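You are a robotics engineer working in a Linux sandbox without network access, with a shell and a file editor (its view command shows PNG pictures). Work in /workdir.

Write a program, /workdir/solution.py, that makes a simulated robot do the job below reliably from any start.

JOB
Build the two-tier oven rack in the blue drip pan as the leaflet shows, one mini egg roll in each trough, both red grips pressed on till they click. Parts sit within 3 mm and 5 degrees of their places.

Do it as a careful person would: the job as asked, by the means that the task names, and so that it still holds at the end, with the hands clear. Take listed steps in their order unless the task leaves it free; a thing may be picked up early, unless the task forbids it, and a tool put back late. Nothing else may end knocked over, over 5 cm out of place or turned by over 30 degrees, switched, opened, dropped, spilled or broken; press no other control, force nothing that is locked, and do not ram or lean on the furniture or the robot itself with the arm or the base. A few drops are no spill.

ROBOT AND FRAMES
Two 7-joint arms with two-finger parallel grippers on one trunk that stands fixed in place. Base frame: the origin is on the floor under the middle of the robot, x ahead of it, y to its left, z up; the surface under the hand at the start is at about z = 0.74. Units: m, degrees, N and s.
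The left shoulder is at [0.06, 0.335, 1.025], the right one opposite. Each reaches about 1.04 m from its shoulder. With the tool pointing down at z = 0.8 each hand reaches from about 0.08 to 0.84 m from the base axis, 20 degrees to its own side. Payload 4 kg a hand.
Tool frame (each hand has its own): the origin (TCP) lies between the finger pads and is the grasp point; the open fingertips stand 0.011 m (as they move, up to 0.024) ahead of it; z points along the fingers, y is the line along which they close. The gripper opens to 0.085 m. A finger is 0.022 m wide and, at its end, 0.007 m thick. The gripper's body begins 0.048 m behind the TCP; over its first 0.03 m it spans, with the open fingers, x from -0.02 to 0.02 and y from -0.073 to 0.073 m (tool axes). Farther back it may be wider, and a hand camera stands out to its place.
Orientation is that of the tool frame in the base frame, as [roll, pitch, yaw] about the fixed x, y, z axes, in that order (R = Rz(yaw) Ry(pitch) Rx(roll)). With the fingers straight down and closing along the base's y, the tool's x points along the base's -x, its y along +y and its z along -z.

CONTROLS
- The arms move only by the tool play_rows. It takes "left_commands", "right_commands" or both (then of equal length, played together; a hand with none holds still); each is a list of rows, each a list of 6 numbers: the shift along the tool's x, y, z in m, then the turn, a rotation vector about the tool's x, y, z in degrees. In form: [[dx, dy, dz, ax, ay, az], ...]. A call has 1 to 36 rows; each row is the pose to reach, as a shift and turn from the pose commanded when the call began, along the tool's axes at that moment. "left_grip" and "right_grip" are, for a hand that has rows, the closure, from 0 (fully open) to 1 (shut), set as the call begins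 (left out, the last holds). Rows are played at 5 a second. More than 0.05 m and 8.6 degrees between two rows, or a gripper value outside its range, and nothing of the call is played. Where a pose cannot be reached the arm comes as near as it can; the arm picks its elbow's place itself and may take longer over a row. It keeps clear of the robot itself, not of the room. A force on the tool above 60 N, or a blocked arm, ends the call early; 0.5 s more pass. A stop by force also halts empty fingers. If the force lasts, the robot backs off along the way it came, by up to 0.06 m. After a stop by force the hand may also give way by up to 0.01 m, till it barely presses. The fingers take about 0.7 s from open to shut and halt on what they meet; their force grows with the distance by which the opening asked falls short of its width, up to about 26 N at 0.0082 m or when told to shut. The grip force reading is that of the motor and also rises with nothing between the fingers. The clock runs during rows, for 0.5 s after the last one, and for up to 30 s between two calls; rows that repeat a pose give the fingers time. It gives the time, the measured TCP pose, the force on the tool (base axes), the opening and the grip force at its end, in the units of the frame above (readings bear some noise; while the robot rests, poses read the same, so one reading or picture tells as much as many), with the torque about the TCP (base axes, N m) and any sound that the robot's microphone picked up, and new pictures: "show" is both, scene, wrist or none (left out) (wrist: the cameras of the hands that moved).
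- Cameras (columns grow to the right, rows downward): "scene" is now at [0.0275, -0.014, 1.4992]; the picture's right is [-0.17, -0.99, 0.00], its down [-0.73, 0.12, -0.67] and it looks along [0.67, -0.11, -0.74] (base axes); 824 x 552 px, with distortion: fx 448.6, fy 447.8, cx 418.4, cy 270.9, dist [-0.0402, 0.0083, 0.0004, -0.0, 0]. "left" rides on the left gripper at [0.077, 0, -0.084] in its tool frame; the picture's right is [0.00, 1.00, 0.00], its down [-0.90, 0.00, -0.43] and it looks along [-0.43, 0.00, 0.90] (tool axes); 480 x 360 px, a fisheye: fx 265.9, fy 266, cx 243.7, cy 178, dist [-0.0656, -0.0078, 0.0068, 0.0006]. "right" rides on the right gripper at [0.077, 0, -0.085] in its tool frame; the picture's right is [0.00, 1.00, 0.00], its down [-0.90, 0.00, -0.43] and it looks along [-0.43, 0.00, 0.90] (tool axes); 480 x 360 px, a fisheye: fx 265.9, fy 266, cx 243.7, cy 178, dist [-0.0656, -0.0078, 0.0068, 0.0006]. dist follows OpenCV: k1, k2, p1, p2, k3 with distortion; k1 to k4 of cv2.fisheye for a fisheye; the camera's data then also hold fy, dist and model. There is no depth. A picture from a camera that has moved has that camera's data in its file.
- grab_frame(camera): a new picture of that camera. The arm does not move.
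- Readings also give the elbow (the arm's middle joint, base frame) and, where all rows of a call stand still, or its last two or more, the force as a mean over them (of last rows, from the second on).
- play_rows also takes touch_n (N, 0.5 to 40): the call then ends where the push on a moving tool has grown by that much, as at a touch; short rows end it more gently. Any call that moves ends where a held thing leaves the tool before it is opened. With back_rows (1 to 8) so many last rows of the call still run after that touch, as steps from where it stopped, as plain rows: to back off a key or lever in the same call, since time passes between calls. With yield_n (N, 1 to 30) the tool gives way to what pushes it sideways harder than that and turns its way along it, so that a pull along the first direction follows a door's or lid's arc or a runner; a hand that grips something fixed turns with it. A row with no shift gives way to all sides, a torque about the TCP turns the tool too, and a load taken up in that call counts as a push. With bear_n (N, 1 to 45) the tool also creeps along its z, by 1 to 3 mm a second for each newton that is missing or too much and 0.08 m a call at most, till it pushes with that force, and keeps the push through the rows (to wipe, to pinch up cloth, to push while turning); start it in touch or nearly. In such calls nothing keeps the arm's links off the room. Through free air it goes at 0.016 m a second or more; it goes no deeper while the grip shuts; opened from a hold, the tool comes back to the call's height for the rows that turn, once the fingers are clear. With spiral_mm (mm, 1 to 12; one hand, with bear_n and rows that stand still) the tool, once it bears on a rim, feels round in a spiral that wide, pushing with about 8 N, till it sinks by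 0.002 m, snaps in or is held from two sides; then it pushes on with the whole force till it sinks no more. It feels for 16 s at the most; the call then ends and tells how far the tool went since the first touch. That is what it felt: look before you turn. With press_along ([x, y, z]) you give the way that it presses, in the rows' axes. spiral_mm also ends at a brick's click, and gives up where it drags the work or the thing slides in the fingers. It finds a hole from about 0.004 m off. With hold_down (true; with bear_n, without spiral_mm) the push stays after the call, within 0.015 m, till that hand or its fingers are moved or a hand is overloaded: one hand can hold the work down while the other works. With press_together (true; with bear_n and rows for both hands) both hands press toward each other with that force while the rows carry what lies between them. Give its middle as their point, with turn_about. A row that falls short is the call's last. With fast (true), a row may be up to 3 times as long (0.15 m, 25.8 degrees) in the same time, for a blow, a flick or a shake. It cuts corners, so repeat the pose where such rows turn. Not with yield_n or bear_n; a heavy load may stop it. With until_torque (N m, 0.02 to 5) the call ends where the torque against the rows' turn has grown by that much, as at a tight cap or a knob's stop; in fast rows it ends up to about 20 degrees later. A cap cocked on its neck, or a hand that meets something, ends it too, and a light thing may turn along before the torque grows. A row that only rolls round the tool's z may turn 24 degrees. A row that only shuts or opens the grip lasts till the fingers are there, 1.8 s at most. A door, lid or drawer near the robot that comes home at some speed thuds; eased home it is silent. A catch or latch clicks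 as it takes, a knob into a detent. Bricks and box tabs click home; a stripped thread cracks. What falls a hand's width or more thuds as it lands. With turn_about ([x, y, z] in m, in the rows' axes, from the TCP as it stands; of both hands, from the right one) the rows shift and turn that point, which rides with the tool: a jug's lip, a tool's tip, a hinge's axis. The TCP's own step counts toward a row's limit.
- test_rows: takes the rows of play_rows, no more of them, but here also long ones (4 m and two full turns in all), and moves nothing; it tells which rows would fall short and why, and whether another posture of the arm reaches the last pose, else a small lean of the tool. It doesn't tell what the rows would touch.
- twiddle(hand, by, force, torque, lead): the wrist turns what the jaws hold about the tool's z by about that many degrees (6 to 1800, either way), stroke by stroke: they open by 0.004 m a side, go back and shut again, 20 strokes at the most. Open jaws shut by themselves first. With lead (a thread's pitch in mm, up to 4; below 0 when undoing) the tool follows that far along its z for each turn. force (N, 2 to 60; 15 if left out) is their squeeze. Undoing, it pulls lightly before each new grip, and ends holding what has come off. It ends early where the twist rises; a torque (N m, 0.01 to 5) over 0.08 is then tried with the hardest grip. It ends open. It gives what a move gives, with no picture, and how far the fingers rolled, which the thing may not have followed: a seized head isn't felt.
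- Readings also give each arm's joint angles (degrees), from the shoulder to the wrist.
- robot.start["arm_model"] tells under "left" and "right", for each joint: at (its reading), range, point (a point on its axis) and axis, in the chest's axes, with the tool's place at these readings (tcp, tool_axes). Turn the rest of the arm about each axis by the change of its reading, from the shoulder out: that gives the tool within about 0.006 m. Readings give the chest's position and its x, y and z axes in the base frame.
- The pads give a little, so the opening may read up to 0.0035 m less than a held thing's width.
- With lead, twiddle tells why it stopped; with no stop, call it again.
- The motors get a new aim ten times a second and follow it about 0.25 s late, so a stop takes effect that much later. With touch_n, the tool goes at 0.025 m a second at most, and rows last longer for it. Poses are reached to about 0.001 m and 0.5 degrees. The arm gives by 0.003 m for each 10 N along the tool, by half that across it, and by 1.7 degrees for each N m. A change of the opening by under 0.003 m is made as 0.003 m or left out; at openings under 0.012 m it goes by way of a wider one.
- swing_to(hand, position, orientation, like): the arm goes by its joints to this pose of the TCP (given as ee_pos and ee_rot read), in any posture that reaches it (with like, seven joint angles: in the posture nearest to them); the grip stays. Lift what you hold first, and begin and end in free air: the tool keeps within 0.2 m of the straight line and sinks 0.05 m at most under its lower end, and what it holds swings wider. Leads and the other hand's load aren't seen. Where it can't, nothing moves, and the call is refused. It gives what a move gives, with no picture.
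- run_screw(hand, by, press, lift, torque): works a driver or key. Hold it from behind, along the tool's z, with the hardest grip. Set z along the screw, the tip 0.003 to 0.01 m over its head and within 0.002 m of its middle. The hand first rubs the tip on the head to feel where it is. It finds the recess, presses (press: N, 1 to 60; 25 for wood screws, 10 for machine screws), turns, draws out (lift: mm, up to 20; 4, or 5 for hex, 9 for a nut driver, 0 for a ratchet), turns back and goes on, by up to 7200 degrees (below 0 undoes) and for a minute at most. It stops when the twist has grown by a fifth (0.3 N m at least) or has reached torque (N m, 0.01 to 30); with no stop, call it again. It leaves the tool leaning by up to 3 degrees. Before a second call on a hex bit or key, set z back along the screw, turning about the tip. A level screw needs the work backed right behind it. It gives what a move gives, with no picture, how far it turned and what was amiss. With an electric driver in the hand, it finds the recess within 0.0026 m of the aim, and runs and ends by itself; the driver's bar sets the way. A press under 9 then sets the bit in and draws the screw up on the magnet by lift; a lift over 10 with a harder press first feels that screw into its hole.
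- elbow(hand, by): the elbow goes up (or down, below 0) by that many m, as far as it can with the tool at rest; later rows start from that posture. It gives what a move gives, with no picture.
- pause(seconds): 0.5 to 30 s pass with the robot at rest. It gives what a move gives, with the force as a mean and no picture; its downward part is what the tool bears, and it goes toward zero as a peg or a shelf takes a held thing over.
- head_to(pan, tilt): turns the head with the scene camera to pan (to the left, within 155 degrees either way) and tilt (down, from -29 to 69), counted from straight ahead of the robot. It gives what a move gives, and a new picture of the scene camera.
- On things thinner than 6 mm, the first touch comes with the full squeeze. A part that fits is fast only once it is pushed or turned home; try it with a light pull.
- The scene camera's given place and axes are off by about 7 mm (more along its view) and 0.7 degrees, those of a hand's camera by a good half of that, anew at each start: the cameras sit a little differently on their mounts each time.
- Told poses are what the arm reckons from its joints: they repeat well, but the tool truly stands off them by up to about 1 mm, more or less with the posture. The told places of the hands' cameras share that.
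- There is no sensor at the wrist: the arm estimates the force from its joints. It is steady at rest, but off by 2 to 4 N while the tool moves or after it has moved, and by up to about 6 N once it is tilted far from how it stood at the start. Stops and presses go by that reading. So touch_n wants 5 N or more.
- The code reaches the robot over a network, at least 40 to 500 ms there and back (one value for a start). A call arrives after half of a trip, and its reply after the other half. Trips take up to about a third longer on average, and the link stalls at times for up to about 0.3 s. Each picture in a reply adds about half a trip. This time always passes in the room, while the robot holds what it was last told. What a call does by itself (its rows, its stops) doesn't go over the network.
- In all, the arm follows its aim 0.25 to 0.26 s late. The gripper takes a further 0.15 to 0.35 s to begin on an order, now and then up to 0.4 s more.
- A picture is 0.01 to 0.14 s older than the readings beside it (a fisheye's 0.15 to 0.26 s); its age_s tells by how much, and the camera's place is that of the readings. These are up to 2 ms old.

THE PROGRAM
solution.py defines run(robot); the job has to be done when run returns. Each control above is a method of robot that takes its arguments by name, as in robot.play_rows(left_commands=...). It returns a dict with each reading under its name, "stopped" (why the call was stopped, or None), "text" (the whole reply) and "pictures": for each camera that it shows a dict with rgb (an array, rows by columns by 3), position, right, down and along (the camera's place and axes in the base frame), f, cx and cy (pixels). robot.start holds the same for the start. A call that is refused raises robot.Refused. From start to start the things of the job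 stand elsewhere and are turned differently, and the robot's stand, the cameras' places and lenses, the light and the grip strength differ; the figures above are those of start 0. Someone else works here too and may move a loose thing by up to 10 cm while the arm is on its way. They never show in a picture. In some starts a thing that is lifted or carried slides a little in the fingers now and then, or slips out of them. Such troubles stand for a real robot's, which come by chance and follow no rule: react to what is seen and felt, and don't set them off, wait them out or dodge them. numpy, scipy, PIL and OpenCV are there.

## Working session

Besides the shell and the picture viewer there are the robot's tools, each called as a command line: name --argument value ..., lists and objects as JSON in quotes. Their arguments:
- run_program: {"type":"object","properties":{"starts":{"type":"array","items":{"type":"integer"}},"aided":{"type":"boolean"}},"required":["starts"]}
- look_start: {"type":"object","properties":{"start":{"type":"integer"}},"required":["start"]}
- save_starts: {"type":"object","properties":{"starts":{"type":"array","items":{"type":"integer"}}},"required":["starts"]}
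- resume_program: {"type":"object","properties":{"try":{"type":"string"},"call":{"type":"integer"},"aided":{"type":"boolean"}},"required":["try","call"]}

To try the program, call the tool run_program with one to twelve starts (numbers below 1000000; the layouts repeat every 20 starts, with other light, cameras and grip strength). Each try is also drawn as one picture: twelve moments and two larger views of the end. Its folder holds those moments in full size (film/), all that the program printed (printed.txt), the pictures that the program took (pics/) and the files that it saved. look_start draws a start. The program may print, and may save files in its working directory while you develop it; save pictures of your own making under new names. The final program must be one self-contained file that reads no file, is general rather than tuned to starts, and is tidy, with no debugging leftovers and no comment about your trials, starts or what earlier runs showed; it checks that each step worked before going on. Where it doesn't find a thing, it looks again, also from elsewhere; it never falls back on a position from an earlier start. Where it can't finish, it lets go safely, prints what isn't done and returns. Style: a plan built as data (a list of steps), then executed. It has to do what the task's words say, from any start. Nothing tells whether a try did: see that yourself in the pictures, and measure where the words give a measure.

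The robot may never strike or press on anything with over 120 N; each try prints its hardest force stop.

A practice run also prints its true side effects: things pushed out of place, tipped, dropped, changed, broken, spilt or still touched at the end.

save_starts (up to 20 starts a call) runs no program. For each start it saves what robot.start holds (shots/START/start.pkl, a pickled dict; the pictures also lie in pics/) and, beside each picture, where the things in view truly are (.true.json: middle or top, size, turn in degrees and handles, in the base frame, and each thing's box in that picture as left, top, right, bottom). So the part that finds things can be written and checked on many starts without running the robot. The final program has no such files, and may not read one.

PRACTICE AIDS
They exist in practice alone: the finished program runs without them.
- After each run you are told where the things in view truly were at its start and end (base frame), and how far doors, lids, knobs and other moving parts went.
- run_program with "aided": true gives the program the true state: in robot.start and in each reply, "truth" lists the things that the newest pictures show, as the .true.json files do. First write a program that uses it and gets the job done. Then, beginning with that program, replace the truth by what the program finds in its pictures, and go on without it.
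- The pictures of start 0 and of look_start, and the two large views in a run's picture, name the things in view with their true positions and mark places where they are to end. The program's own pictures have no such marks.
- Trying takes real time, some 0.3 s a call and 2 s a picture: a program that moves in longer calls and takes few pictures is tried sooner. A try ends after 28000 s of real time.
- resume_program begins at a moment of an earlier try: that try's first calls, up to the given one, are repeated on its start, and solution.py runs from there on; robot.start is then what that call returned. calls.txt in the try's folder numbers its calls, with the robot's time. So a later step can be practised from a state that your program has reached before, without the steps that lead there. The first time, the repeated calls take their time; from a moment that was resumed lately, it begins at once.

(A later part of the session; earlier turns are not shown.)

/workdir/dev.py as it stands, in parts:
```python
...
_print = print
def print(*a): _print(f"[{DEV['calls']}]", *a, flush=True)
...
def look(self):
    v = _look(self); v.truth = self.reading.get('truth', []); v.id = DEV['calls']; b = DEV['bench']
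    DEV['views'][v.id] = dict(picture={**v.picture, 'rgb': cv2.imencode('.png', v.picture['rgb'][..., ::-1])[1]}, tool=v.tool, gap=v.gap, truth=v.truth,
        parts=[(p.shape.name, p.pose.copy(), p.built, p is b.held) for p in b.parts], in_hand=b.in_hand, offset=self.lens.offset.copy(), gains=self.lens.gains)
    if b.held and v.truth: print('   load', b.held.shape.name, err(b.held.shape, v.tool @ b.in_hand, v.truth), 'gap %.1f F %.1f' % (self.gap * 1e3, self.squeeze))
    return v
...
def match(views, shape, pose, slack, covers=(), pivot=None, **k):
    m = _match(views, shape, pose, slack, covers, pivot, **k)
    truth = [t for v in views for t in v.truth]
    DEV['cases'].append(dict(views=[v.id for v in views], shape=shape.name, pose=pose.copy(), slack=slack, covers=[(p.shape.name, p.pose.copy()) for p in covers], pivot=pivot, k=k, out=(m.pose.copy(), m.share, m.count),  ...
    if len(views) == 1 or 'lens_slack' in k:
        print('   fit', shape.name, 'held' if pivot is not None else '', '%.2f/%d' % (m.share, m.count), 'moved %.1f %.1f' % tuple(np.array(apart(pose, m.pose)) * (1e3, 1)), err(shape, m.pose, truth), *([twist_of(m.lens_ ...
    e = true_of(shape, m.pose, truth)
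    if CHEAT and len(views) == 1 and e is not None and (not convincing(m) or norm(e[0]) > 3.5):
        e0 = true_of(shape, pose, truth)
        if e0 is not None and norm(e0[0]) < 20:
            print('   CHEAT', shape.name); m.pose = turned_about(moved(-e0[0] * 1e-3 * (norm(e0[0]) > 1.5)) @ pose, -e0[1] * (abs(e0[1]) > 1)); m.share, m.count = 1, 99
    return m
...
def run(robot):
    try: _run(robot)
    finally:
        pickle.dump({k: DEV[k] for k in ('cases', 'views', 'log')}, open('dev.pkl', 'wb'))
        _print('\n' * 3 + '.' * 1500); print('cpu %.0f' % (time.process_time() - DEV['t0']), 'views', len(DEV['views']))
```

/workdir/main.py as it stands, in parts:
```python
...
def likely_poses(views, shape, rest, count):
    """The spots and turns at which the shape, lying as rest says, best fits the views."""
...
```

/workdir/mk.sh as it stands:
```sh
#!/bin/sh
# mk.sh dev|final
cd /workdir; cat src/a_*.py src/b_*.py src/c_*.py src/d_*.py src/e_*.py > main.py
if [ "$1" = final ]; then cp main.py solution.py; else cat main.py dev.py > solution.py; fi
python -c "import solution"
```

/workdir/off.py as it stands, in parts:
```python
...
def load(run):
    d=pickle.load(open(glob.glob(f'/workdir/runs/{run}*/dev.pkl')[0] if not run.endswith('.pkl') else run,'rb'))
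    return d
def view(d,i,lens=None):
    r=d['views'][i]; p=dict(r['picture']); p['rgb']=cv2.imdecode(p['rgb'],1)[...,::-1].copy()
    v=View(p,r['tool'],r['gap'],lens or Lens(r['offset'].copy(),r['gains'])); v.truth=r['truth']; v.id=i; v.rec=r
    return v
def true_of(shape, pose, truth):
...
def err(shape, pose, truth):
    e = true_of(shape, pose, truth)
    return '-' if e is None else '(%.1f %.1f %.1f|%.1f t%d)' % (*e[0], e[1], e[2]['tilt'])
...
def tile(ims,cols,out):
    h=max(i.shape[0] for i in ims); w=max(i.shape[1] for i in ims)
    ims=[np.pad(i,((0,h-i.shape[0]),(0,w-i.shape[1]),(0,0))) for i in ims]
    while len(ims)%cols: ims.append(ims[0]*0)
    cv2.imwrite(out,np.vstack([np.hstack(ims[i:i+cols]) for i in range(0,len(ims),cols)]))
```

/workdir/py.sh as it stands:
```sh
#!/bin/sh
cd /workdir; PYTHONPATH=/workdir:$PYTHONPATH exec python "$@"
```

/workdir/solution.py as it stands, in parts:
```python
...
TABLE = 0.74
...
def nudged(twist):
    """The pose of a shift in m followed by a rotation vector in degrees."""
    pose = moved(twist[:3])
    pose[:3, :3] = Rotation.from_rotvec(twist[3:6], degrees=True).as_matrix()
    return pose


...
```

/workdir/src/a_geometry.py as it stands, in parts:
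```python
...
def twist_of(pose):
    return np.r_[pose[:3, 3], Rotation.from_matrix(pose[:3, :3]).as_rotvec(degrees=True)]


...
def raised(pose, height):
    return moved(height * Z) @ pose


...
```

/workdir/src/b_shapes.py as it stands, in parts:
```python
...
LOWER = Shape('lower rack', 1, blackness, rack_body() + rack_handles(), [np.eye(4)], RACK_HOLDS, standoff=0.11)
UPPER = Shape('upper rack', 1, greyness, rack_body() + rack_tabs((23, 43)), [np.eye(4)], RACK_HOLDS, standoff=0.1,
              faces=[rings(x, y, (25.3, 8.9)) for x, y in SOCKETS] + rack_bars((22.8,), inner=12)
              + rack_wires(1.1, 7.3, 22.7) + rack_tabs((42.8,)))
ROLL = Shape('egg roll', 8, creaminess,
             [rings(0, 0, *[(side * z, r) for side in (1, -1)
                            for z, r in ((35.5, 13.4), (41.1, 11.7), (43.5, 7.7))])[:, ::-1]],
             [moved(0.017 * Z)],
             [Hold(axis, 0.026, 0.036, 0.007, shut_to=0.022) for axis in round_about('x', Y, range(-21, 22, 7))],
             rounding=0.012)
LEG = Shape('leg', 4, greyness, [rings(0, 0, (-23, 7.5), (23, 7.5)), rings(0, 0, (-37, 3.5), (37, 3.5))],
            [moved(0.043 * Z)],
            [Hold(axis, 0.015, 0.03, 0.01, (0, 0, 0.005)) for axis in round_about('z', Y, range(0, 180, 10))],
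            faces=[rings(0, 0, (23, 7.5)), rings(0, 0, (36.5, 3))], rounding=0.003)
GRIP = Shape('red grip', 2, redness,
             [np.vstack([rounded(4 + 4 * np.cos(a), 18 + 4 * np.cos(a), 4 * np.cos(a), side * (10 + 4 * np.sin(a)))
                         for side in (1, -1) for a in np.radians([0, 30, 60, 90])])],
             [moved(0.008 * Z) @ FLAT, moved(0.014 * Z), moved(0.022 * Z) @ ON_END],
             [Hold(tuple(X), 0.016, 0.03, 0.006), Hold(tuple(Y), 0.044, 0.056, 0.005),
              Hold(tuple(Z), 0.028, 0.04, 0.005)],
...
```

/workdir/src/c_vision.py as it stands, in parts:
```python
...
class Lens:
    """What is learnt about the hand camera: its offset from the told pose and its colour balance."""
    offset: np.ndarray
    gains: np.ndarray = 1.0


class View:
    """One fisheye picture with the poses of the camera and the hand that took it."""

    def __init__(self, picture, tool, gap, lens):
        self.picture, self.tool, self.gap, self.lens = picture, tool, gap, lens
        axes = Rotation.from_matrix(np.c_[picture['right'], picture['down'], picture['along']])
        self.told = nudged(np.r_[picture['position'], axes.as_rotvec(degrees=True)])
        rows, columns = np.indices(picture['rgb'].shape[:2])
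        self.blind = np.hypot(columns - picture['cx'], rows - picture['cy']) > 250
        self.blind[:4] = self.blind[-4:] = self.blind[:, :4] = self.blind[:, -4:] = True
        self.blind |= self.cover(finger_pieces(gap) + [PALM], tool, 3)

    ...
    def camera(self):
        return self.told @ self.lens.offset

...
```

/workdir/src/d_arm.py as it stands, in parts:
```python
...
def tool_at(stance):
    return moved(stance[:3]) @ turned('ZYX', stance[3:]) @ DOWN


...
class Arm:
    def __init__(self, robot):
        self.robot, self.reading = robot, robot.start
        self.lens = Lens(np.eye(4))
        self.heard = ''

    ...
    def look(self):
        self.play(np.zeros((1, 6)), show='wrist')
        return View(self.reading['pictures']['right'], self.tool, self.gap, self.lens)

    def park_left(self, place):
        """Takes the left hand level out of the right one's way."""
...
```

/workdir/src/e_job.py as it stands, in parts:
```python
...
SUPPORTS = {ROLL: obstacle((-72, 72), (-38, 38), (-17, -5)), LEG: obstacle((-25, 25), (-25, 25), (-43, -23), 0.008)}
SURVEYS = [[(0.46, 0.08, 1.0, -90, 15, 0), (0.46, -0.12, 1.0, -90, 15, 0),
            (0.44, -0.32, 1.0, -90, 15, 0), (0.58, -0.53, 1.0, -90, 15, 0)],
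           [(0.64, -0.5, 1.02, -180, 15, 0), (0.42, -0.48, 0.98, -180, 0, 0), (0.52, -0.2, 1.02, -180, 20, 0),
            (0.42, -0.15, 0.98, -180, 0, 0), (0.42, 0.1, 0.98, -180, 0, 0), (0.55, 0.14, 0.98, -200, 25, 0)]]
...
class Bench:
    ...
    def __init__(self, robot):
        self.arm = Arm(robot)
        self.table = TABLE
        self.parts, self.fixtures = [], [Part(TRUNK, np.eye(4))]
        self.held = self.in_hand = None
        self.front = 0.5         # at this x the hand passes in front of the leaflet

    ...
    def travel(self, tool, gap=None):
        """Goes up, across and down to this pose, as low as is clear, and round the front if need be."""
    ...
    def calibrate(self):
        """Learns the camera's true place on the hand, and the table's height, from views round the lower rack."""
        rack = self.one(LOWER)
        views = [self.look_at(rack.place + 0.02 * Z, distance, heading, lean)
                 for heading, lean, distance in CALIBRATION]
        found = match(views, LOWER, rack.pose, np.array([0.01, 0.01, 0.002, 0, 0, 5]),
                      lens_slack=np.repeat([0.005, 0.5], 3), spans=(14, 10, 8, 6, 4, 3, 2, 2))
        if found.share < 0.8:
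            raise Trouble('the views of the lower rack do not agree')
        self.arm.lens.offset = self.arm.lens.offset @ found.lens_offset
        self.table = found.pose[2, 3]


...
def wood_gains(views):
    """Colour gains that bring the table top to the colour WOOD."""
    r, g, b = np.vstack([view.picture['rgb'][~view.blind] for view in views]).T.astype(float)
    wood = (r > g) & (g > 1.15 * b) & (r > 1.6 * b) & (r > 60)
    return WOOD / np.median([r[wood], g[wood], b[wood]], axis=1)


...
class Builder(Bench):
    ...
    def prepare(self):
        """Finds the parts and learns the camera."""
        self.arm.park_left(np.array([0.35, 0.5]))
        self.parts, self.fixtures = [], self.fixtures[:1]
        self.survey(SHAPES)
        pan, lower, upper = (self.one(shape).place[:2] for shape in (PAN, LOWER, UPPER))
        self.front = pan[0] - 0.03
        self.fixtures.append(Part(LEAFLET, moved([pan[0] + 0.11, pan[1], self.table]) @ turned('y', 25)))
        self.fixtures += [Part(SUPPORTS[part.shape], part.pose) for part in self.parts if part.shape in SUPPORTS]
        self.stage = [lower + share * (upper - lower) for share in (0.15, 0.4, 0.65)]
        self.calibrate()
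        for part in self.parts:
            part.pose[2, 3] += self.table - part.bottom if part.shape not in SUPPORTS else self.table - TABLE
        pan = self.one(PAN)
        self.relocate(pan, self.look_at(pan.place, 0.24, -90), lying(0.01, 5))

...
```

View /workdir/tmp/a.png

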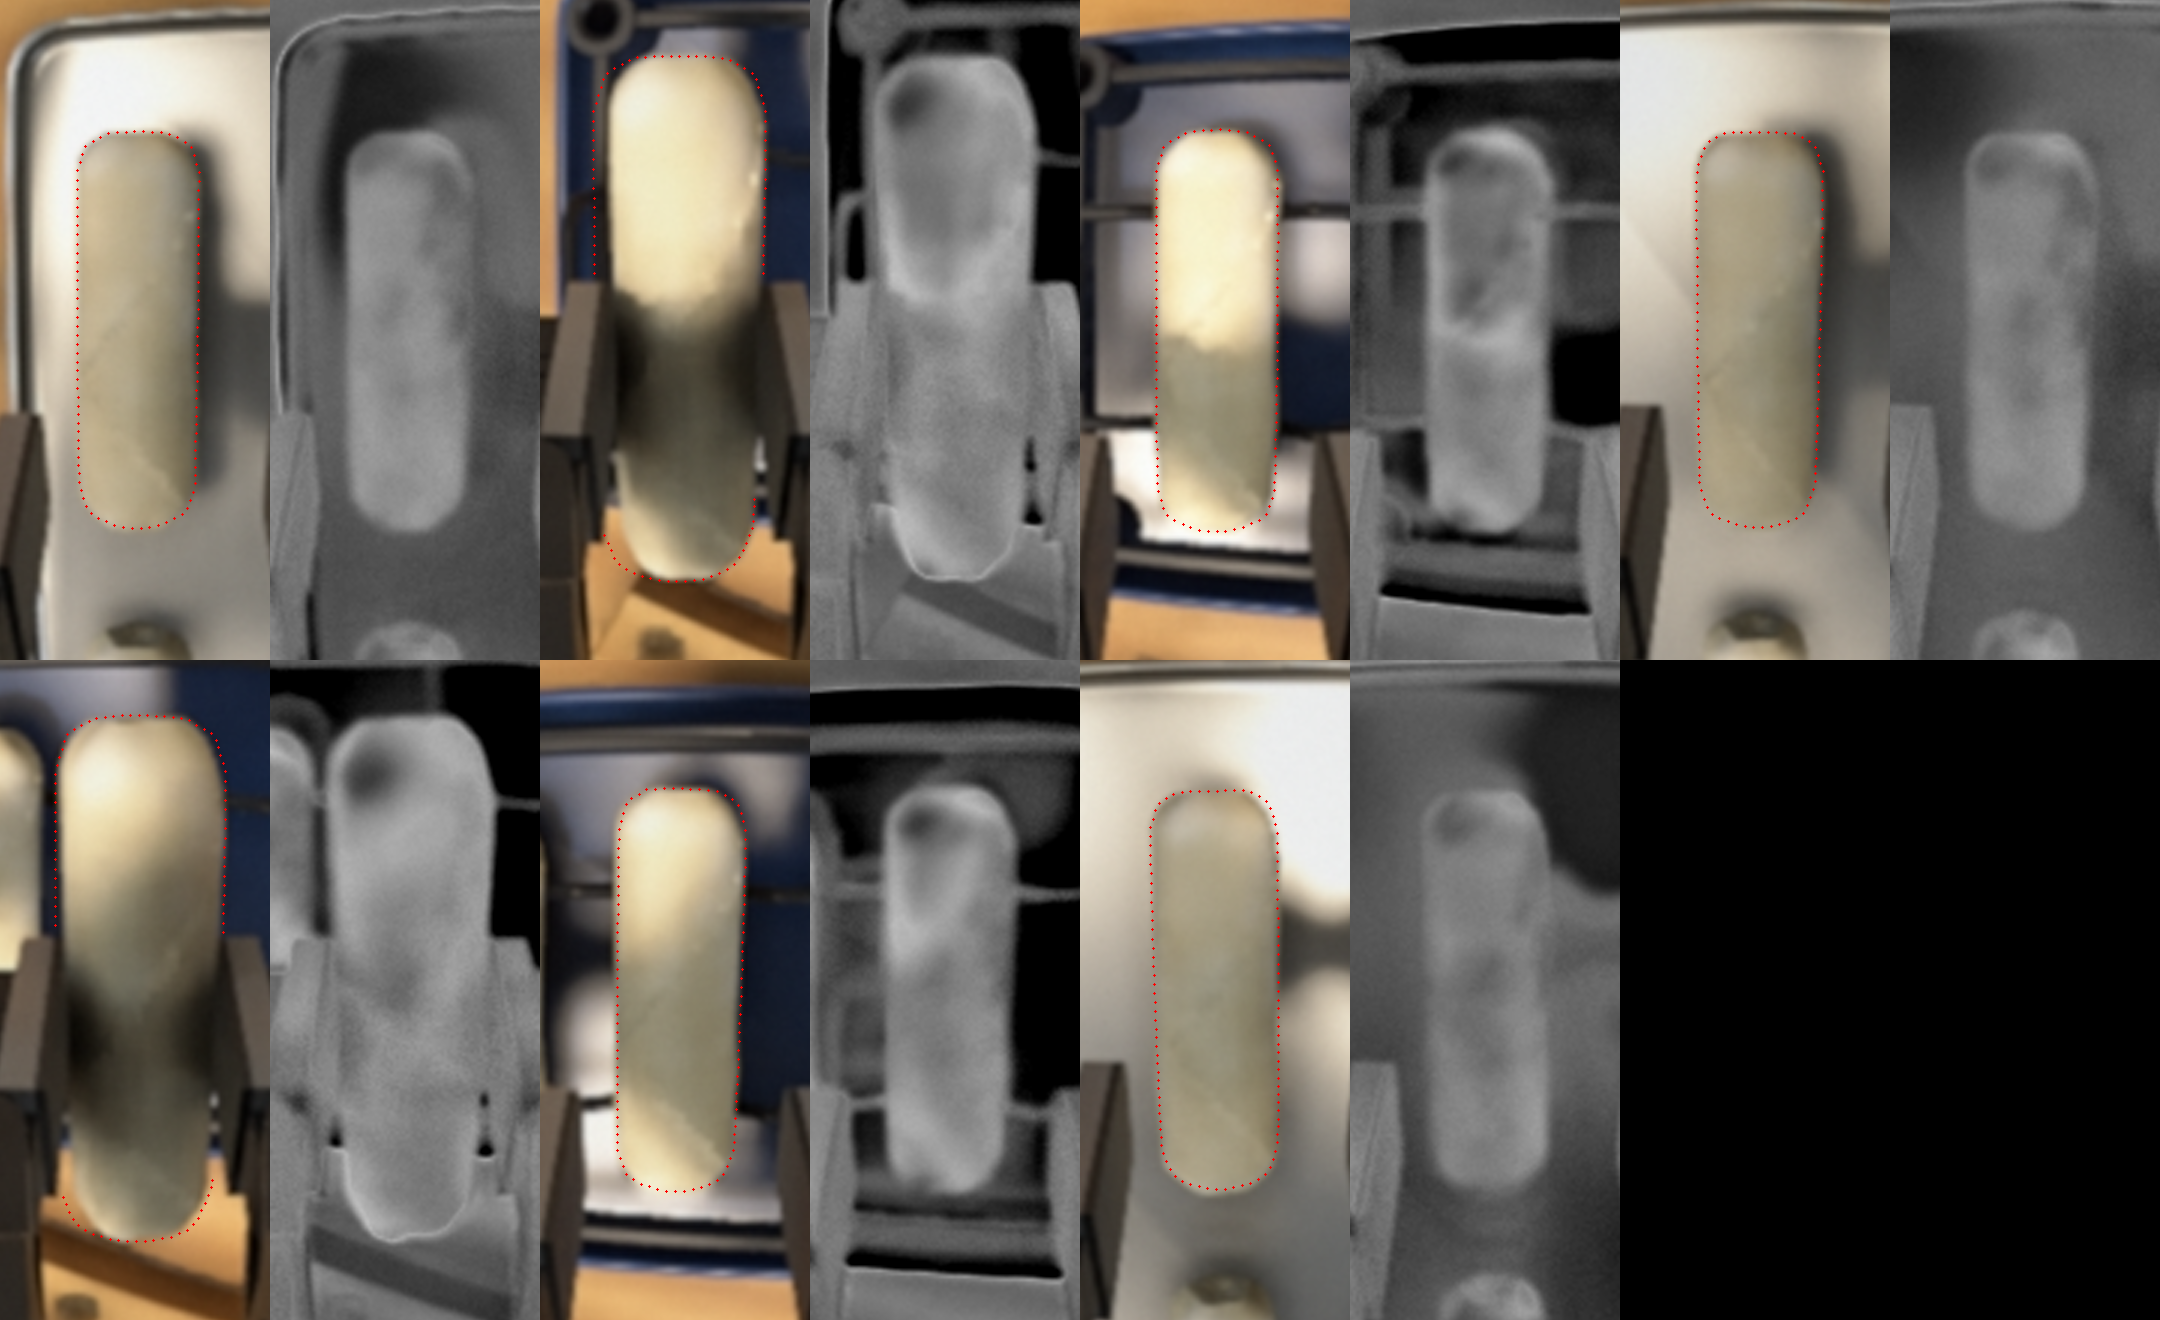

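```bash
cd /workdir; python - <<'EOF'
import re
def sub(f,a,b,n=1):
    s=open(f).read(); assert a in s,(f,a); open(f,'w').write(s.replace(a,b) if n==0 else s.replace(a,b,n))
c='src/c_vision.py'; d='src/d_arm.py'; e='src/e_job.py'
sub(c,'''    """What is learnt about the hand camera: its offset from the told pose and its colour balance."""
    offset: np.ndarray
''','''    """What is learnt about the hand camera: its pose on the tool and its colour balance."""
    mount: np.ndarray
''')
sub(c,'''        axes = Rotation.from_matrix(np.c_[picture['right'], picture['down'], picture['along']])
        self.told = nudged(np.r_[picture['position'], axes.as_rotvec(degrees=True)])
''','')
sub(c,'return self.told @ self.lens.offset','return self.tool @ self.lens.mount')
sub(c,'with the poses of the camera and the hand that took it','with the pose of the hand that took it')
sub(d,'''        self.lens = Lens(np.eye(4))
''','''        picture = robot.start['pictures']['right']
        axes = Rotation.from_matrix(np.c_[picture['right'], picture['down'], picture['along']])
        self.lens = Lens(inv(self.tool) @ nudged(np.r_[picture['position'], axes.as_rotvec(degrees=True)]))
''')
sub(e,"        self.table = TABLE\n","")
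sub(e,"""        self.arm.lens.offset = self.arm.lens.offset @ found.lens_offset
        self.table = found.pose[2, 3]
""","""        self.arm.lens.mount = self.arm.lens.mount @ found.lens_offset
        rack.pose = found.pose
""")
sub(e,"np.array([0.01, 0.01, 0.002, 0, 0, 5])","np.array([0.01, 0.01, 0, 0, 0, 5])")
sub(e,"""        for part in self.parts:
            part.pose[2, 3] += self.table - part.bottom if part.shape not in SUPPORTS else self.table - TABLE
""","")
sub(e,"self.table","TABLE",0)
sub(e,"Learns the camera's true place on the hand, and the table's height, from","Learns the camera's true place on the hand from")
sub('dev.py',"offset=self.lens.offset.copy()","mount=self.lens.mount.copy()")
sub('dev.py',"offset=views[0].lens.offset.copy()","mount=views[0].lens.mount.copy()")
sub('dev.py',"_print('\\n' * 3 + '.' * 1500); ","")
sub('off.py',"Lens(r['offset'].copy(),r['gains'])","Lens(r['mount'].copy(),r['gains'])")
EOF
./mk.sh dev; cat >> solution.py <<'EOF'

def _run(robot):
    b = Builder(robot); b.arm.park_left(np.array([0.35, 0.5]))
    for stances in SURVEYS:
        for stance in stances:
            try:
                b.travel(tool_at(stance), 0.085); b.look()
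            except Trouble as t: print(stance, t)
EOF
python -c "import solution"
```

```text
(no output)
```

run_program --starts '[1,2,3,4,5,6]' --aided true

```text
start 1: the program ran to its end; ended at 50 s after 22 calls; force stops 0; side effects: none; picture: runs/013_start1/film.png
truly, at the start (base frame, m): blue drip pan middle [0.633, -0.178, 0.749], turned -99.0 degrees; black lower rack middle [0.463, -0.472, 0.763], turned -85.0 degrees; silver upper rack middle [0.702, -0.498, 0.762], turned -1.0 degrees; rack leg middle [0.482, -0.081, 0.783], turned -86.0 degrees; rack leg middle [0.485, -0.121, 0.783], turned -86.0 degrees; rack leg middle [0.487, -0.161, 0.783], turned -86.0 degrees; rack leg middle [0.49, -0.201, 0.783], turned -86.0 degrees; mini egg roll middle [0.446, 0.166, 0.757], turned -1.0 degrees; mini egg roll middle [0.445, 0.114, 0.757], turned -1.0 degrees; mini egg roll middle [0.445, 0.062, 0.757], turned -1.0 degrees; mini egg roll middle [0.444, 0.01, 0.757], turned -1.0 degrees; mini egg roll middle [0.566, 0.164, 0.757], turned -1.0 degrees; mini egg roll middle [0.565, 0.112, 0.757], turned -1.0 degrees; mini egg roll middle [0.565, 0.06, 0.757], turned -1.0 degrees; mini egg roll middle [0.564, 0.008, 0.757], turned -1.0 degrees; red grip middle [0.409, -0.196, 0.748], turned 124.0 degrees
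truly, at the end (base frame, m): blue drip pan middle [0.633, -0.178, 0.749], turned -99.0 degrees; black lower rack middle [0.463, -0.472, 0.763], turned -85.0 degrees; silver upper rack middle [0.702, -0.498, 0.762], turned -1.0 degrees; rack leg middle [0.482, -0.081, 0.783], turned -86.0 degrees; rack leg middle [0.485, -0.121, 0.783], turned -86.0 degrees; rack leg middle [0.487, -0.161, 0.783], turned -86.0 degrees; rack leg middle [0.49, -0.201, 0.783], turned -86.0 degrees; mini egg roll middle [0.446, 0.166, 0.757], turned -1.0 degrees; mini egg roll middle [0.445, 0.114, 0.757], turned -1.0 degrees; mini egg roll middle [0.445, 0.062, 0.757], turned -1.0 degrees; mini egg roll middle [0.444, 0.01, 0.757], turned -1.0 degrees; mini egg roll middle [0.566, 0.164, 0.757], turned -1.0 degrees; mini egg roll middle [0.565, 0.112, 0.757], turned -1.0 degrees; mini egg roll middle [0.565, 0.06, 0.757], turned -1.0 degrees; mini egg roll middle [0.564, 0.008, 0.757], turned -1.0 degrees; red grip middle [0.409, -0.196, 0.748], turned 124.0 degrees
[22] cpu 0 views 10

start 2: the program ran to its end; ended at 49 s after 21 calls; force stops 0; side effects: none; picture: runs/013_start2/film.png
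truly, at the start (base frame, m): blue drip pan middle [0.465, -0.221, 0.749], turned -90.0 degrees; black lower rack middle [0.295, -0.505, 0.763], turned -88.0 degrees; silver upper rack middle [0.483, -0.518, 0.762], turned 74.0 degrees; rack leg middle [0.335, -0.176, 0.783], turned -128.0 degrees; rack leg middle [0.311, -0.208, 0.783], turned -128.0 degrees; rack leg middle [0.286, -0.24, 0.783], turned -128.0 degrees; rack leg middle [0.262, -0.271, 0.783], turned -128.0 degrees; mini egg roll middle [0.344, 0.155, 0.757], turned 17.0 degrees; mini egg roll middle [0.359, 0.106, 0.757], turned 17.0 degrees; mini egg roll middle [0.374, 0.056, 0.757], turned 17.0 degrees; mini egg roll middle [0.389, 0.006, 0.757], turned 17.0 degrees; mini egg roll middle [0.459, 0.19, 0.757], turned 17.0 degrees; mini egg roll middle [0.474, 0.14, 0.757], turned 17.0 degrees; mini egg roll middle [0.489, 0.09, 0.757], turned 17.0 degrees; mini egg roll middle [0.504, 0.041, 0.757], turned 17.0 degrees; red grip middle [0.22, 0.092, 0.748], turned -91.0 degrees
truly, at the end (base frame, m): blue drip pan middle [0.465, -0.221, 0.749], turned -90.0 degrees; black lower rack middle [0.295, -0.505, 0.763], turned -88.0 degrees; silver upper rack middle [0.483, -0.518, 0.762], turned 74.0 degrees; rack leg middle [0.335, -0.176, 0.783], turned -128.0 degrees; rack leg middle [0.311, -0.208, 0.783], turned -128.0 degrees; rack leg middle [0.286, -0.24, 0.783], turned -128.0 degrees; rack leg middle [0.262, -0.271, 0.783], turned -128.0 degrees; mini egg roll middle [0.344, 0.155, 0.757], turned 17.0 degrees; mini egg roll middle [0.359, 0.106, 0.757], turned 17.0 degrees; mini egg roll middle [0.374, 0.056, 0.757], turned 17.0 degrees; mini egg roll middle [0.389, 0.006, 0.757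], turned 17.0 degrees; mini egg roll middle [0.459, 0.19, 0.757], turned 17.0 degrees; mini egg roll middle [0.474, 0.14, 0.757], turned 17.0 degrees; mini egg roll middle [0.489, 0.09, 0.757], turned 17.0 degrees; mini egg roll middle [0.504, 0.041, 0.757], turned 17.0 degrees; red grip middle [0.22, 0.092, 0.748], turned -91.0 degrees
[21] cpu 0 views 10

start 3: the program ran to its end; ended at 44 s after 21 calls; force stops 0; side effects: none; picture: runs/013_start3/film.png
truly, at the start (base frame, m): blue drip pan middle [0.54, -0.193, 0.749], turned -94.0 degrees; black lower rack middle [0.354, -0.491, 0.763], turned 115.0 degrees; silver upper rack middle [0.545, -0.485, 0.762], turned -90.0 degrees; rack leg middle [0.374, -0.063, 0.783], turned -93.0 degrees; rack leg middle [0.372, -0.103, 0.783], turned -93.0 degrees; rack leg middle [0.37, -0.143, 0.783], turned -93.0 degrees; rack leg middle [0.367, -0.183, 0.783], turned -93.0 degrees; mini egg roll middle [0.383, 0.187, 0.757], turned -4.0 degrees; mini egg roll middle [0.379, 0.135, 0.757], turned -4.0 degrees; mini egg roll middle [0.376, 0.084, 0.757], turned -4.0 degrees; mini egg roll middle [0.372, 0.032, 0.757], turned -4.0 degrees; mini egg roll middle [0.503, 0.179, 0.757], turned -4.0 degrees; mini egg roll middle [0.499, 0.127, 0.757], turned -4.0 degrees; mini egg roll middle [0.495, 0.075, 0.757], turned -4.0 degrees; mini egg roll middle [0.492, 0.023, 0.757], turned -4.0 degrees; red grip middle [0.36, -0.269, 0.748], turned 63.0 degrees
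truly, at the end (base frame, m): blue drip pan middle [0.54, -0.193, 0.749], turned -94.0 degrees; black lower rack middle [0.354, -0.491, 0.763], turned 115.0 degrees; silver upper rack middle [0.545, -0.485, 0.762], turned -90.0 degrees; rack leg middle [0.374, -0.063, 0.783], turned -93.0 degrees; rack leg middle [0.372, -0.103, 0.783], turned -93.0 degrees; rack leg middle [0.37, -0.143, 0.783], turned -93.0 degrees; rack leg middle [0.367, -0.183, 0.783], turned -93.0 degrees; mini egg roll middle [0.383, 0.187, 0.757], turned -4.0 degrees; mini egg roll middle [0.379, 0.135, 0.757], turned -4.0 degrees; mini egg roll middle [0.376, 0.084, 0.757], turned -4.0 degrees; mini egg roll middle [0.372, 0.032, 0.757], turned -4.0 degrees; mini egg roll middle [0.503, 0.179, 0.757], turned -4.0 degrees; mini egg roll middle [0.499, 0.127, 0.757], turned -4.0 degrees; mini egg roll middle [0.495, 0.075, 0.757], turned -4.0 degrees; mini egg roll middle [0.492, 0.023, 0.757], turned -4.0 degrees; red grip middle [0.36, -0.269, 0.748], turned 63.0 degrees
[21] cpu 0 views 10

start 4: the program ran to its end; ended at 44 s after 21 calls; force stops 0; side effects: none; picture: runs/013_start4/film.png
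truly, at the start (base frame, m): blue drip pan middle [0.676, -0.161, 0.749], turned -91.0 degrees; black lower rack middle [0.438, -0.49, 0.763], turned 65.0 degrees; silver upper rack middle [0.693, -0.463, 0.762], turned 78.0 degrees; rack leg middle [0.545, -0.019, 0.783], turned -108.0 degrees; rack leg middle [0.533, -0.057, 0.783], turned -108.0 degrees; rack leg middle [0.52, -0.095, 0.783], turned -108.0 degrees; rack leg middle [0.508, -0.133, 0.783], turned -108.0 degrees; mini egg roll middle [0.512, 0.221, 0.757], turned 5.0 degrees; mini egg roll middle [0.517, 0.169, 0.757], turned 5.0 degrees; mini egg roll middle [0.522, 0.118, 0.757], turned 5.0 degrees; mini egg roll middle [0.526, 0.066, 0.757], turned 5.0 degrees; mini egg roll middle [0.632, 0.232, 0.757], turned 5.0 degrees; mini egg roll middle [0.636, 0.18, 0.757], turned 5.0 degrees; mini egg roll middle [0.641, 0.129, 0.757], turned 5.0 degrees; mini egg roll middle [0.646, 0.077, 0.757], turned 5.0 degrees; red grip middle [0.549, -0.217, 0.748], turned -57.0 degrees
truly, at the end (base frame, m): blue drip pan middle [0.676, -0.161, 0.749], turned -91.0 degrees; black lower rack middle [0.438, -0.49, 0.763], turned 65.0 degrees; silver upper rack middle [0.693, -0.463, 0.762], turned 78.0 degrees; rack leg middle [0.545, -0.019, 0.783], turned -108.0 degrees; rack leg middle [0.533, -0.057, 0.783], turned -108.0 degrees; rack leg middle [0.52, -0.095, 0.783], turned -108.0 degrees; rack leg middle [0.508, -0.133, 0.783], turned -108.0 degrees; mini egg roll middle [0.512, 0.221, 0.757], turned 5.0 degrees; mini egg roll middle [0.517, 0.169, 0.757], turned 5.0 degrees; mini egg roll middle [0.522, 0.118, 0.757], turned 5.0 degrees; mini egg roll middle [0.526, 0.066, 0.757], turned 5.0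 degrees; mini egg roll middle [0.632, 0.232, 0.757], turned 5.0 degrees; mini egg roll middle [0.636, 0.18, 0.757], turned 5.0 degrees; mini egg roll middle [0.641, 0.129, 0.757], turned 5.0 degrees; mini egg roll middle [0.646, 0.077, 0.757], turned 5.0 degrees; red grip middle [0.549, -0.217, 0.748], turned -57.0 degrees
[21] cpu 0 views 10

start 5: the program ran to its end; ended at 43 s after 21 calls; force stops 0; side effects: none; picture: runs/013_start5/film.png
truly, at the start (base frame, m): blue drip pan middle [0.653, -0.139, 0.749], turned -86.0 degrees; black lower rack middle [0.446, -0.402, 0.763], turned -95.0 degrees; silver upper rack middle [0.626, -0.39, 0.762], turned -93.0 degrees; rack leg middle [0.522, -0.019, 0.783], turned -119.0 degrees; rack leg middle [0.502, -0.054, 0.783], turned -119.0 degrees; rack leg middle [0.483, -0.089, 0.783], turned -119.0 degrees; rack leg middle [0.463, -0.124, 0.783], turned -119.0 degrees; mini egg roll middle [0.504, 0.233, 0.757], turned 8.0 degrees; mini egg roll middle [0.511, 0.182, 0.757], turned 8.0 degrees; mini egg roll middle [0.518, 0.13, 0.757], turned 8.0 degrees; mini egg roll middle [0.525, 0.079, 0.757], turned 8.0 degrees; mini egg roll middle [0.623, 0.249, 0.757], turned 8.0 degrees; mini egg roll middle [0.63, 0.198, 0.757], turned 8.0 degrees; mini egg roll middle [0.637, 0.146, 0.757], turned 8.0 degrees; mini egg roll middle [0.644, 0.095, 0.757], turned 8.0 degrees; red grip middle [0.365, -0.006, 0.748], turned -172.0 degrees
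truly, at the end (base frame, m): blue drip pan middle [0.653, -0.139, 0.749], turned -86.0 degrees; black lower rack middle [0.446, -0.402, 0.763], turned -95.0 degrees; silver upper rack middle [0.626, -0.39, 0.762], turned -93.0 degrees; rack leg middle [0.522, -0.019, 0.783], turned -119.0 degrees; rack leg middle [0.502, -0.054, 0.783], turned -119.0 degrees; rack leg middle [0.483, -0.089, 0.783], turned -119.0 degrees; rack leg middle [0.463, -0.124, 0.783], turned -119.0 degrees; mini egg roll middle [0.504, 0.233, 0.757], turned 8.0 degrees; mini egg roll middle [0.511, 0.182, 0.757], turned 8.0 degrees; mini egg roll middle [0.518, 0.13, 0.757], turned 8.0 degrees; mini egg roll middle [0.525, 0.079, 0.757], turned 8.0 degrees; mini egg roll middle [0.623, 0.249, 0.757], turned 8.0 degrees; mini egg roll middle [0.63, 0.198, 0.757], turned 8.0 degrees; mini egg roll middle [0.637, 0.146, 0.757], turned 8.0 degrees; mini egg roll middle [0.644, 0.095, 0.757], turned 8.0 degrees; red grip middle [0.365, -0.006, 0.748], turned -172.0 degrees
[21] cpu 0 views 10

start 6: the program ran to its end; ended at 48 s after 22 calls; force stops 0; side effects: none; picture: runs/013_start6/film.png
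truly, at the start (base frame, m): blue drip pan middle [0.687, -0.332, 0.749], turned 87.0 degrees; black lower rack middle [0.516, -0.549, 0.763], turned -85.0 degrees; silver upper rack middle [0.8, -0.602, 0.762], turned 16.0 degrees; rack leg middle [0.477, -0.197, 0.783], turned -78.0 degrees; rack leg middle [0.486, -0.237, 0.783], turned -78.0 degrees; rack leg middle [0.494, -0.276, 0.783], turned -78.0 degrees; rack leg middle [0.503, -0.315, 0.783], turned -78.0 degrees; mini egg roll middle [0.593, 0.094, 0.757], turned -22.0 degrees; mini egg roll middle [0.574, 0.046, 0.757], turned -22.0 degrees; mini egg roll middle [0.555, -0.002, 0.757], turned -22.0 degrees; mini egg roll middle [0.536, -0.051, 0.757], turned -22.0 degrees; mini egg roll middle [0.705, 0.05, 0.757], turned -22.0 degrees; mini egg roll middle [0.685, 0.002, 0.757], turned -22.0 degrees; mini egg roll middle [0.666, -0.047, 0.757], turned -22.0 degrees; mini egg roll middle [0.647, -0.095, 0.757], turned -22.0 degrees; red grip middle [0.537, -0.391, 0.748], turned -47.0 degrees
truly, at the end (base frame, m): blue drip pan middle [0.687, -0.332, 0.749], turned 87.0 degrees; black lower rack middle [0.516, -0.549, 0.763], turned -85.0 degrees; silver upper rack middle [0.8, -0.602, 0.762], turned 16.0 degrees; rack leg middle [0.477, -0.197, 0.783], turned -78.0 degrees; rack leg middle [0.486, -0.237, 0.783], turned -78.0 degrees; rack leg middle [0.494, -0.276, 0.783], turned -78.0 degrees; rack leg middle [0.503, -0.315, 0.783], turned -78.0 degrees; mini egg roll middle [0.593, 0.094, 0.757], turned -22.0 degrees; mini egg roll middle [0.574, 0.046, 0.757], turned -22.0 degrees; mini egg roll middle [0.555, -0.002, 0.757], turned -22.0 degrees; mini egg roll middle [0.536, -0.051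, 0.757], turned -22.0 degrees; mini egg roll middle [0.705, 0.05, 0.757], turned -22.0 degrees; mini egg roll middle [0.685, 0.002, 0.757], turned -22.0 degrees; mini egg roll middle [0.666, -0.047, 0.757], turned -22.0 degrees; mini egg roll middle [0.647, -0.095, 0.757], turned -22.0 degrees; red grip middle [0.537, -0.391, 0.748], turned -47.0 degrees
[22] cpu 0 views 10
```

```bash
cd /workdir; cat > tmp/t4.py <<'EOF'
from off import *
ims=[]
for s in (1,2,6):
    d=load(f'013_start{s}')
    for i in d['views']: ims.append(view(d,i).picture['rgb'][...,::-1])
tile([cv2.resize(i,None,fx=.8,fy=.8,interpolation=cv2.INTER_AREA) for i in ims],5,'tmp/a.png')
EOF
./py.sh tmp/t4.py
```

```text
(no output)
```

View /workdir/tmp/a.png

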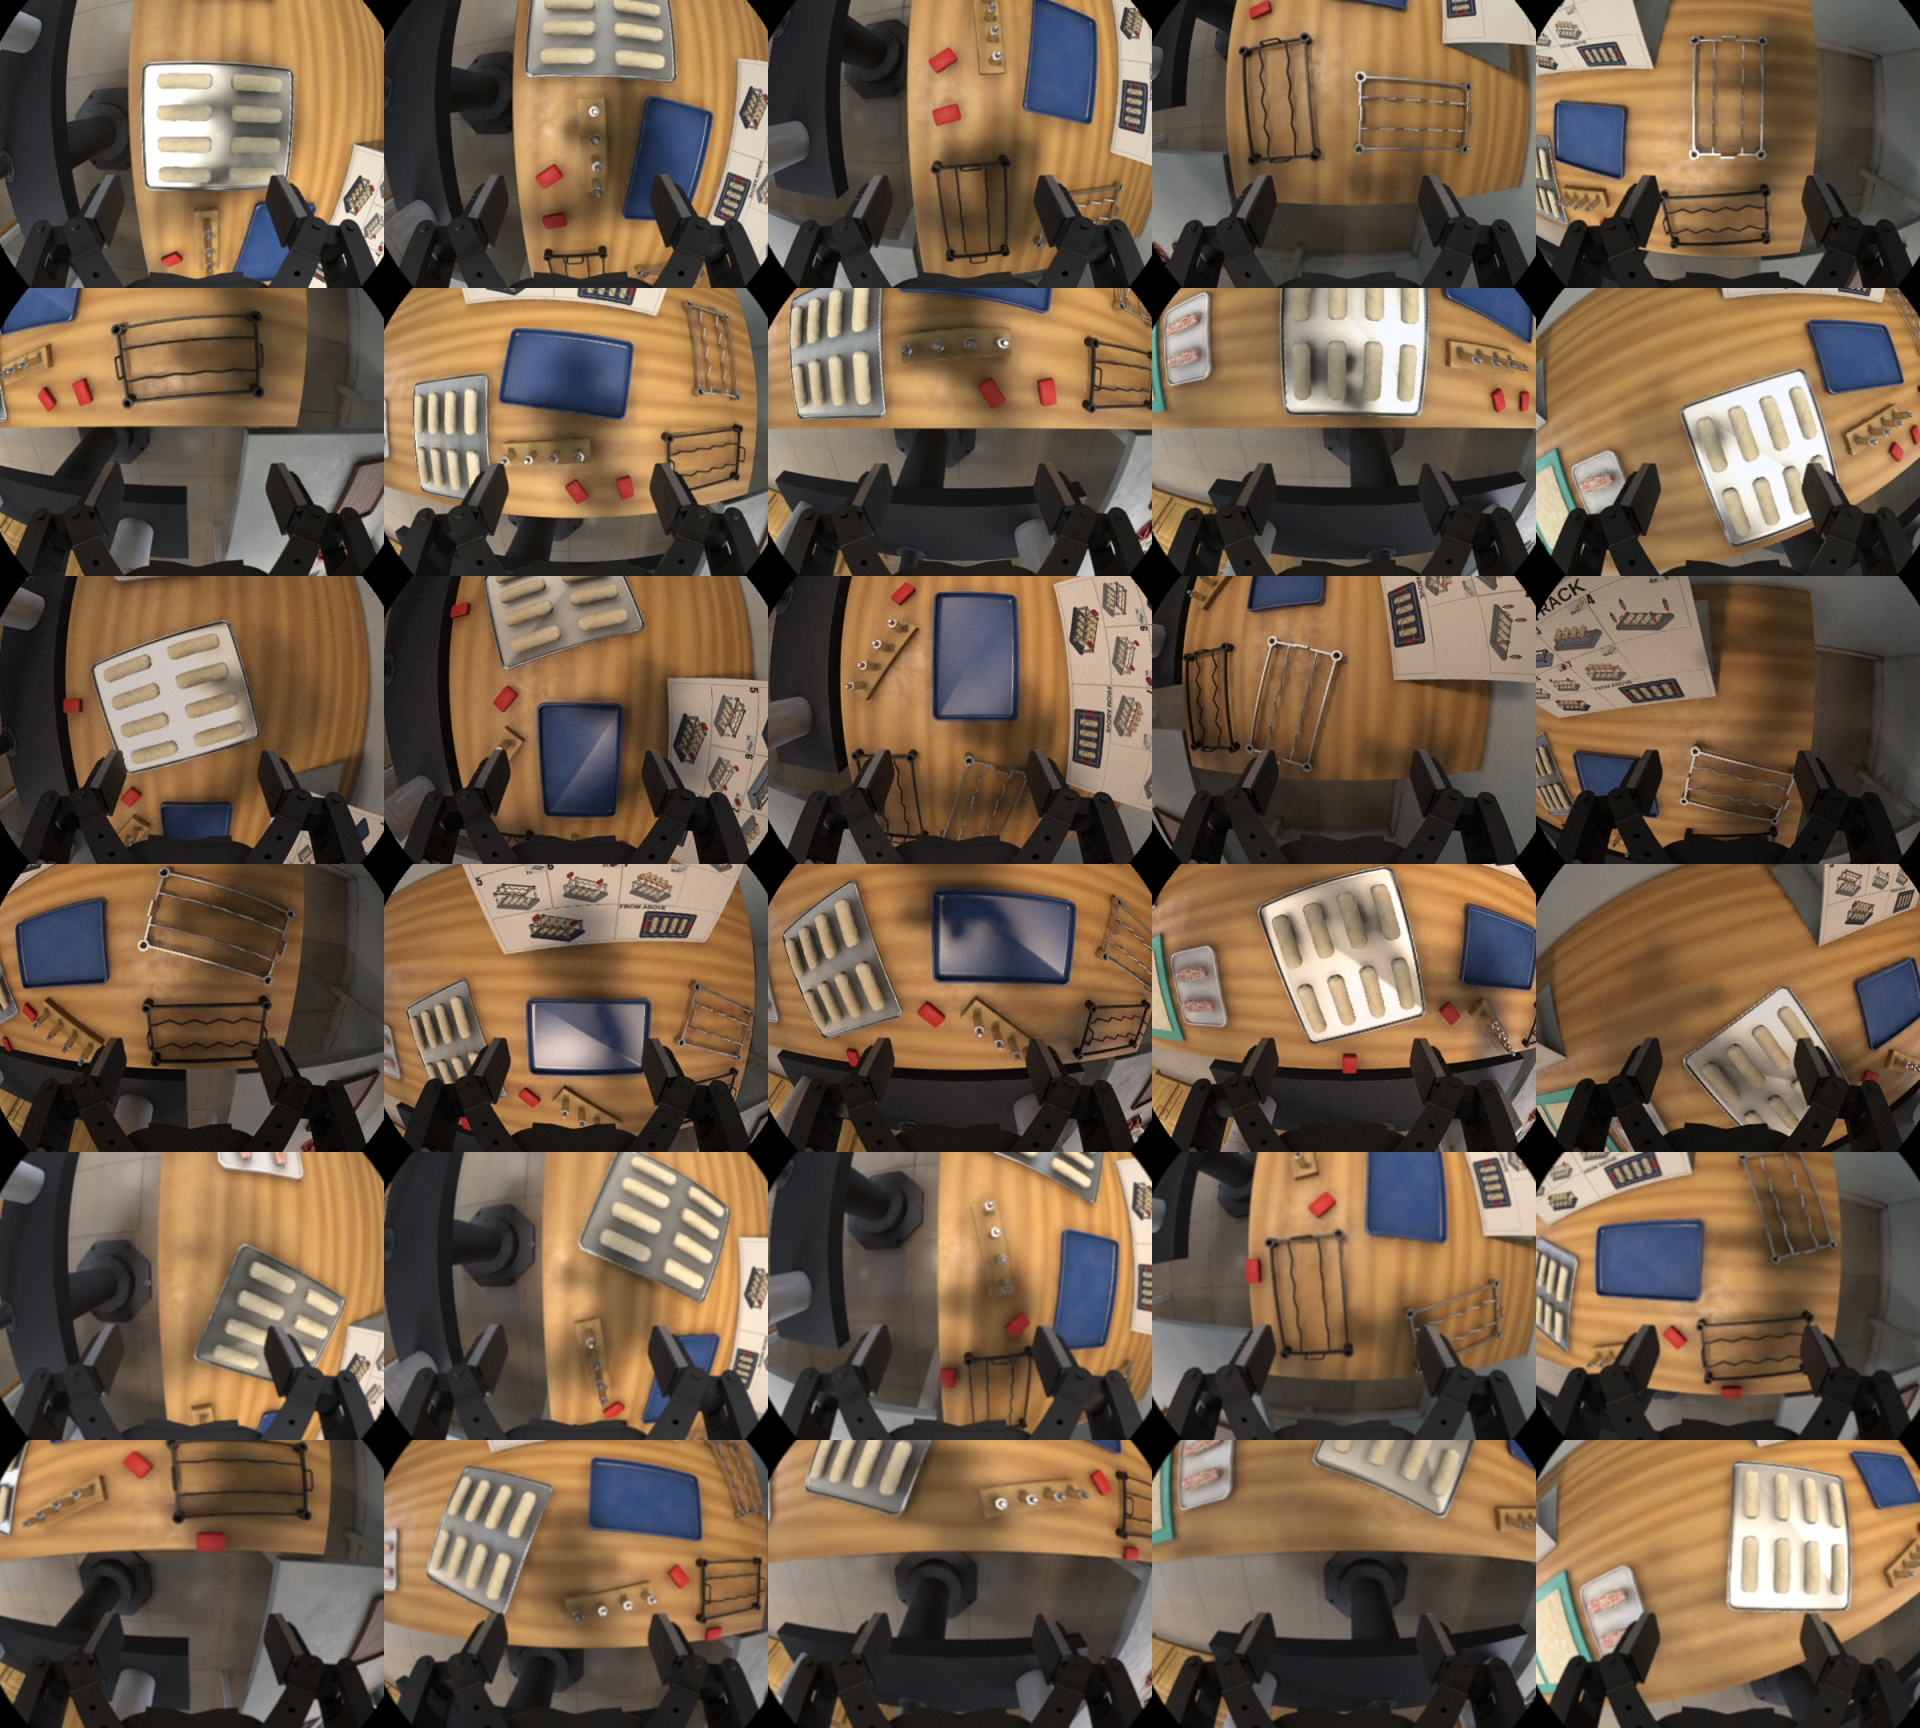

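```bash
cd /workdir; cat > tmp/t5.py <<'EOF'
from off import *
import sys
for s in range(1,7):
    d=load(f'013_start{s}'); ids=list(d['views'])
    lens=Lens(d['views'][ids[0]]['mount'].copy()); vs=[view(d,i,lens) for i in ids]
    lens.gains=wood_gains(vs[:4]); truth=[t for v in vs for t in v.truth]
    p=next(likely_poses(vs[:4],LOWER,raised(np.eye(4),TABLE),1))
    m=match(vs,LOWER,p,np.array([.01,.01,0,0,0,5]),lens_slack=np.repeat([.005,.5],3),spans=(14,10,8,6,4,3,2,2))
    lens.mount=lens.mount@m.lens_offset
    print('START',s,lens.gains,'%.2f'%m.share,twist_of(m.lens_offset)*[1e3,1e3,1e3,1,1,1],err(LOWER,m.pose,truth))
    for shape in (UPPER,ROLL,LEG,GRIP):
        out=[]
        for pose in likely_poses(vs[:4],shape,raised(shape.rests[0],TABLE),shape.count+4):
            f=match(vs[:4],shape,pose,np.array([.01,.01,.0003,0,0,10]))
            e=true_of(shape,f.pose,truth); ok=e is not None and norm(e[0])<8
            out.append(('+' if ok else '-')+'%.2f/%d'%(f.share,f.count))
        print('  ',shape.name,*out)
EOF
./py.sh tmp/t5.py
```

```text
START 1 [1.12 1.17 1.29] 0.97 [ 1.27  1.98  2.53 -0.13  0.13  0.01] (-0.3 0.2 0.0|-0.0 t0)
   upper rack +0.93/715 -0.51/382 -0.48/391 -0.36/251 -0.32/280
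   egg roll +1.00/55 +0.96/102 +0.91/96 +0.93/74 +0.80/75 -0.39/50 -0.42/30 +0.70/70 -0.37/51 -0.36/50 +0.87/45 +0.76/65
   leg -0.65/11 +0.91/29 +0.96/52 -0.33/12 -0.88/15 -0.43/9 +0.68/38 +0.90/43
   red grip +0.88/79 -0.81/79 -0.27/25 -0.27/24 -0.29/30 -0.32/30
START 2 [1.36 1.53 1.77] 0.82 [ 3.66  3.63 -8.22  0.2  -0.15  0.07] (-0.8 -0.1 0.0|-0.3 t0)
   upper rack +0.84/941 -0.60/604 -0.51/457 -0.50/603 -0.30/319
   egg roll +0.98/58 +1.00/53 +1.00/93 +0.91/91 +1.00/99 +0.97/99 +0.96/97 +0.94/61 -0.55/50 -0.45/59 -0.47/64 -0.56/37
   leg +0.94/17 -0.37/7 +0.95/40 -0.39/7 +0.96/25 -0.88/15 +0.59/23 -0.53/19
   red grip -0.93/77 +0.88/45 -0.38/20 -0.42/33 -0.29/14 -0.40/34
START 3 [1.06 1.15 1.3 ] 0.89 [ 0.05 -0.08 -8.75  0.35  0.36 -0.18] (0.4 -0.5 -0.0|-0.4 t0)
   upper rack +0.89/1044 -0.47/517 -0.43/538 -0.38/384 -0.34/456
   egg roll +1.00/51 +1.00/73 +0.99/97 +1.00/98 +1.00/53 +0.98/99 +0.97/100 +0.97/75 -0.45/39 -0.39/53 -0.36/50 -0.58/29
   leg -0.57/17 +0.97/33 -0.33/6 +0.98/54 -0.59/22 +1.00/43 +0.74/40 -0.48/11
   red grip -0.84/62 +0.70/74 -0.25/16 -0.23/16 -0.26/27 -0.28/27
START 4 [1.06 1.11 1.22] 0.88 [-0.6   0.05  6.74 -0.05  0.02 -0.15] (0.8 -0.2 0.0|0.2 t0)
   upper rack +0.97/792 -0.61/456 -0.57/516 -0.38/268 -0.18/139
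   egg roll +0.74/66 +0.89/40 +0.82/62 -0.39/48 +0.78/36 -0.38/44 -0.50/25 +0.58/61 +0.75/40 -0.22/17 -0.31/38 -0.25/32
   leg -0.82/14 -0.94/15 +0.92/33 +0.94/34 +0.97/34 -0.47/9 -0.56/10 +0.85/45
   red grip +0.96/85 -0.97/87 -0.42/38 -0.42/36 -0.38/33 -0.44/38
START 5 [1.02 1.06 1.19] 0.93 [-2.55  6.82  1.98 -0.04  0.11 -0.04] (-0.4 -0.6 0.0|-0.2 t0)
   upper rack +0.82/922 -0.58/652 -0.25/260 -0.44/479 -0.28/347
   egg roll +0.93/42 +0.86/74 +0.94/49 +0.96/44 +0.94/59 +0.82/84 +0.85/53 +0.92/49 -0.37/48 -0.69/60 -0.36/49 -0.36/43
   leg -0.58/11 -0.94/17 +0.88/29 +0.85/29 +0.68/21 -0.53/19 -0.62/16 -0.47/9
   red grip +0.98/63 -0.89/80 -0.36/23 -0.25/16 -0.28/25 -0.24/22
START 6 [1.01 1.07 1.19] 0.90 [ 0.83  3.7   0.72  0.01 -0.27 -0.07] (0.3 -0.9 0.0|-0.4 t0)
   upper rack +0.94/411 -0.50/267 -0.24/118 -0.17/118 -0.23/129
   egg roll +0.85/74 +0.75/62 +0.81/66 +0.83/74 +0.69/63 -0.19/26 -0.24/25 +0.62/61 -0.26/31 +0.62/60 -0.40/35 -0.45/43
   leg -1.00/17 -0.58/11 -0.36/13 +0.88/37 +0.91/30 +0.94/32 +0.58/33 -0.67/6
   red grip +0.84/75 -0.78/52 -0.27/16 -0.28/25 -0.27/24 -0.24/17
```

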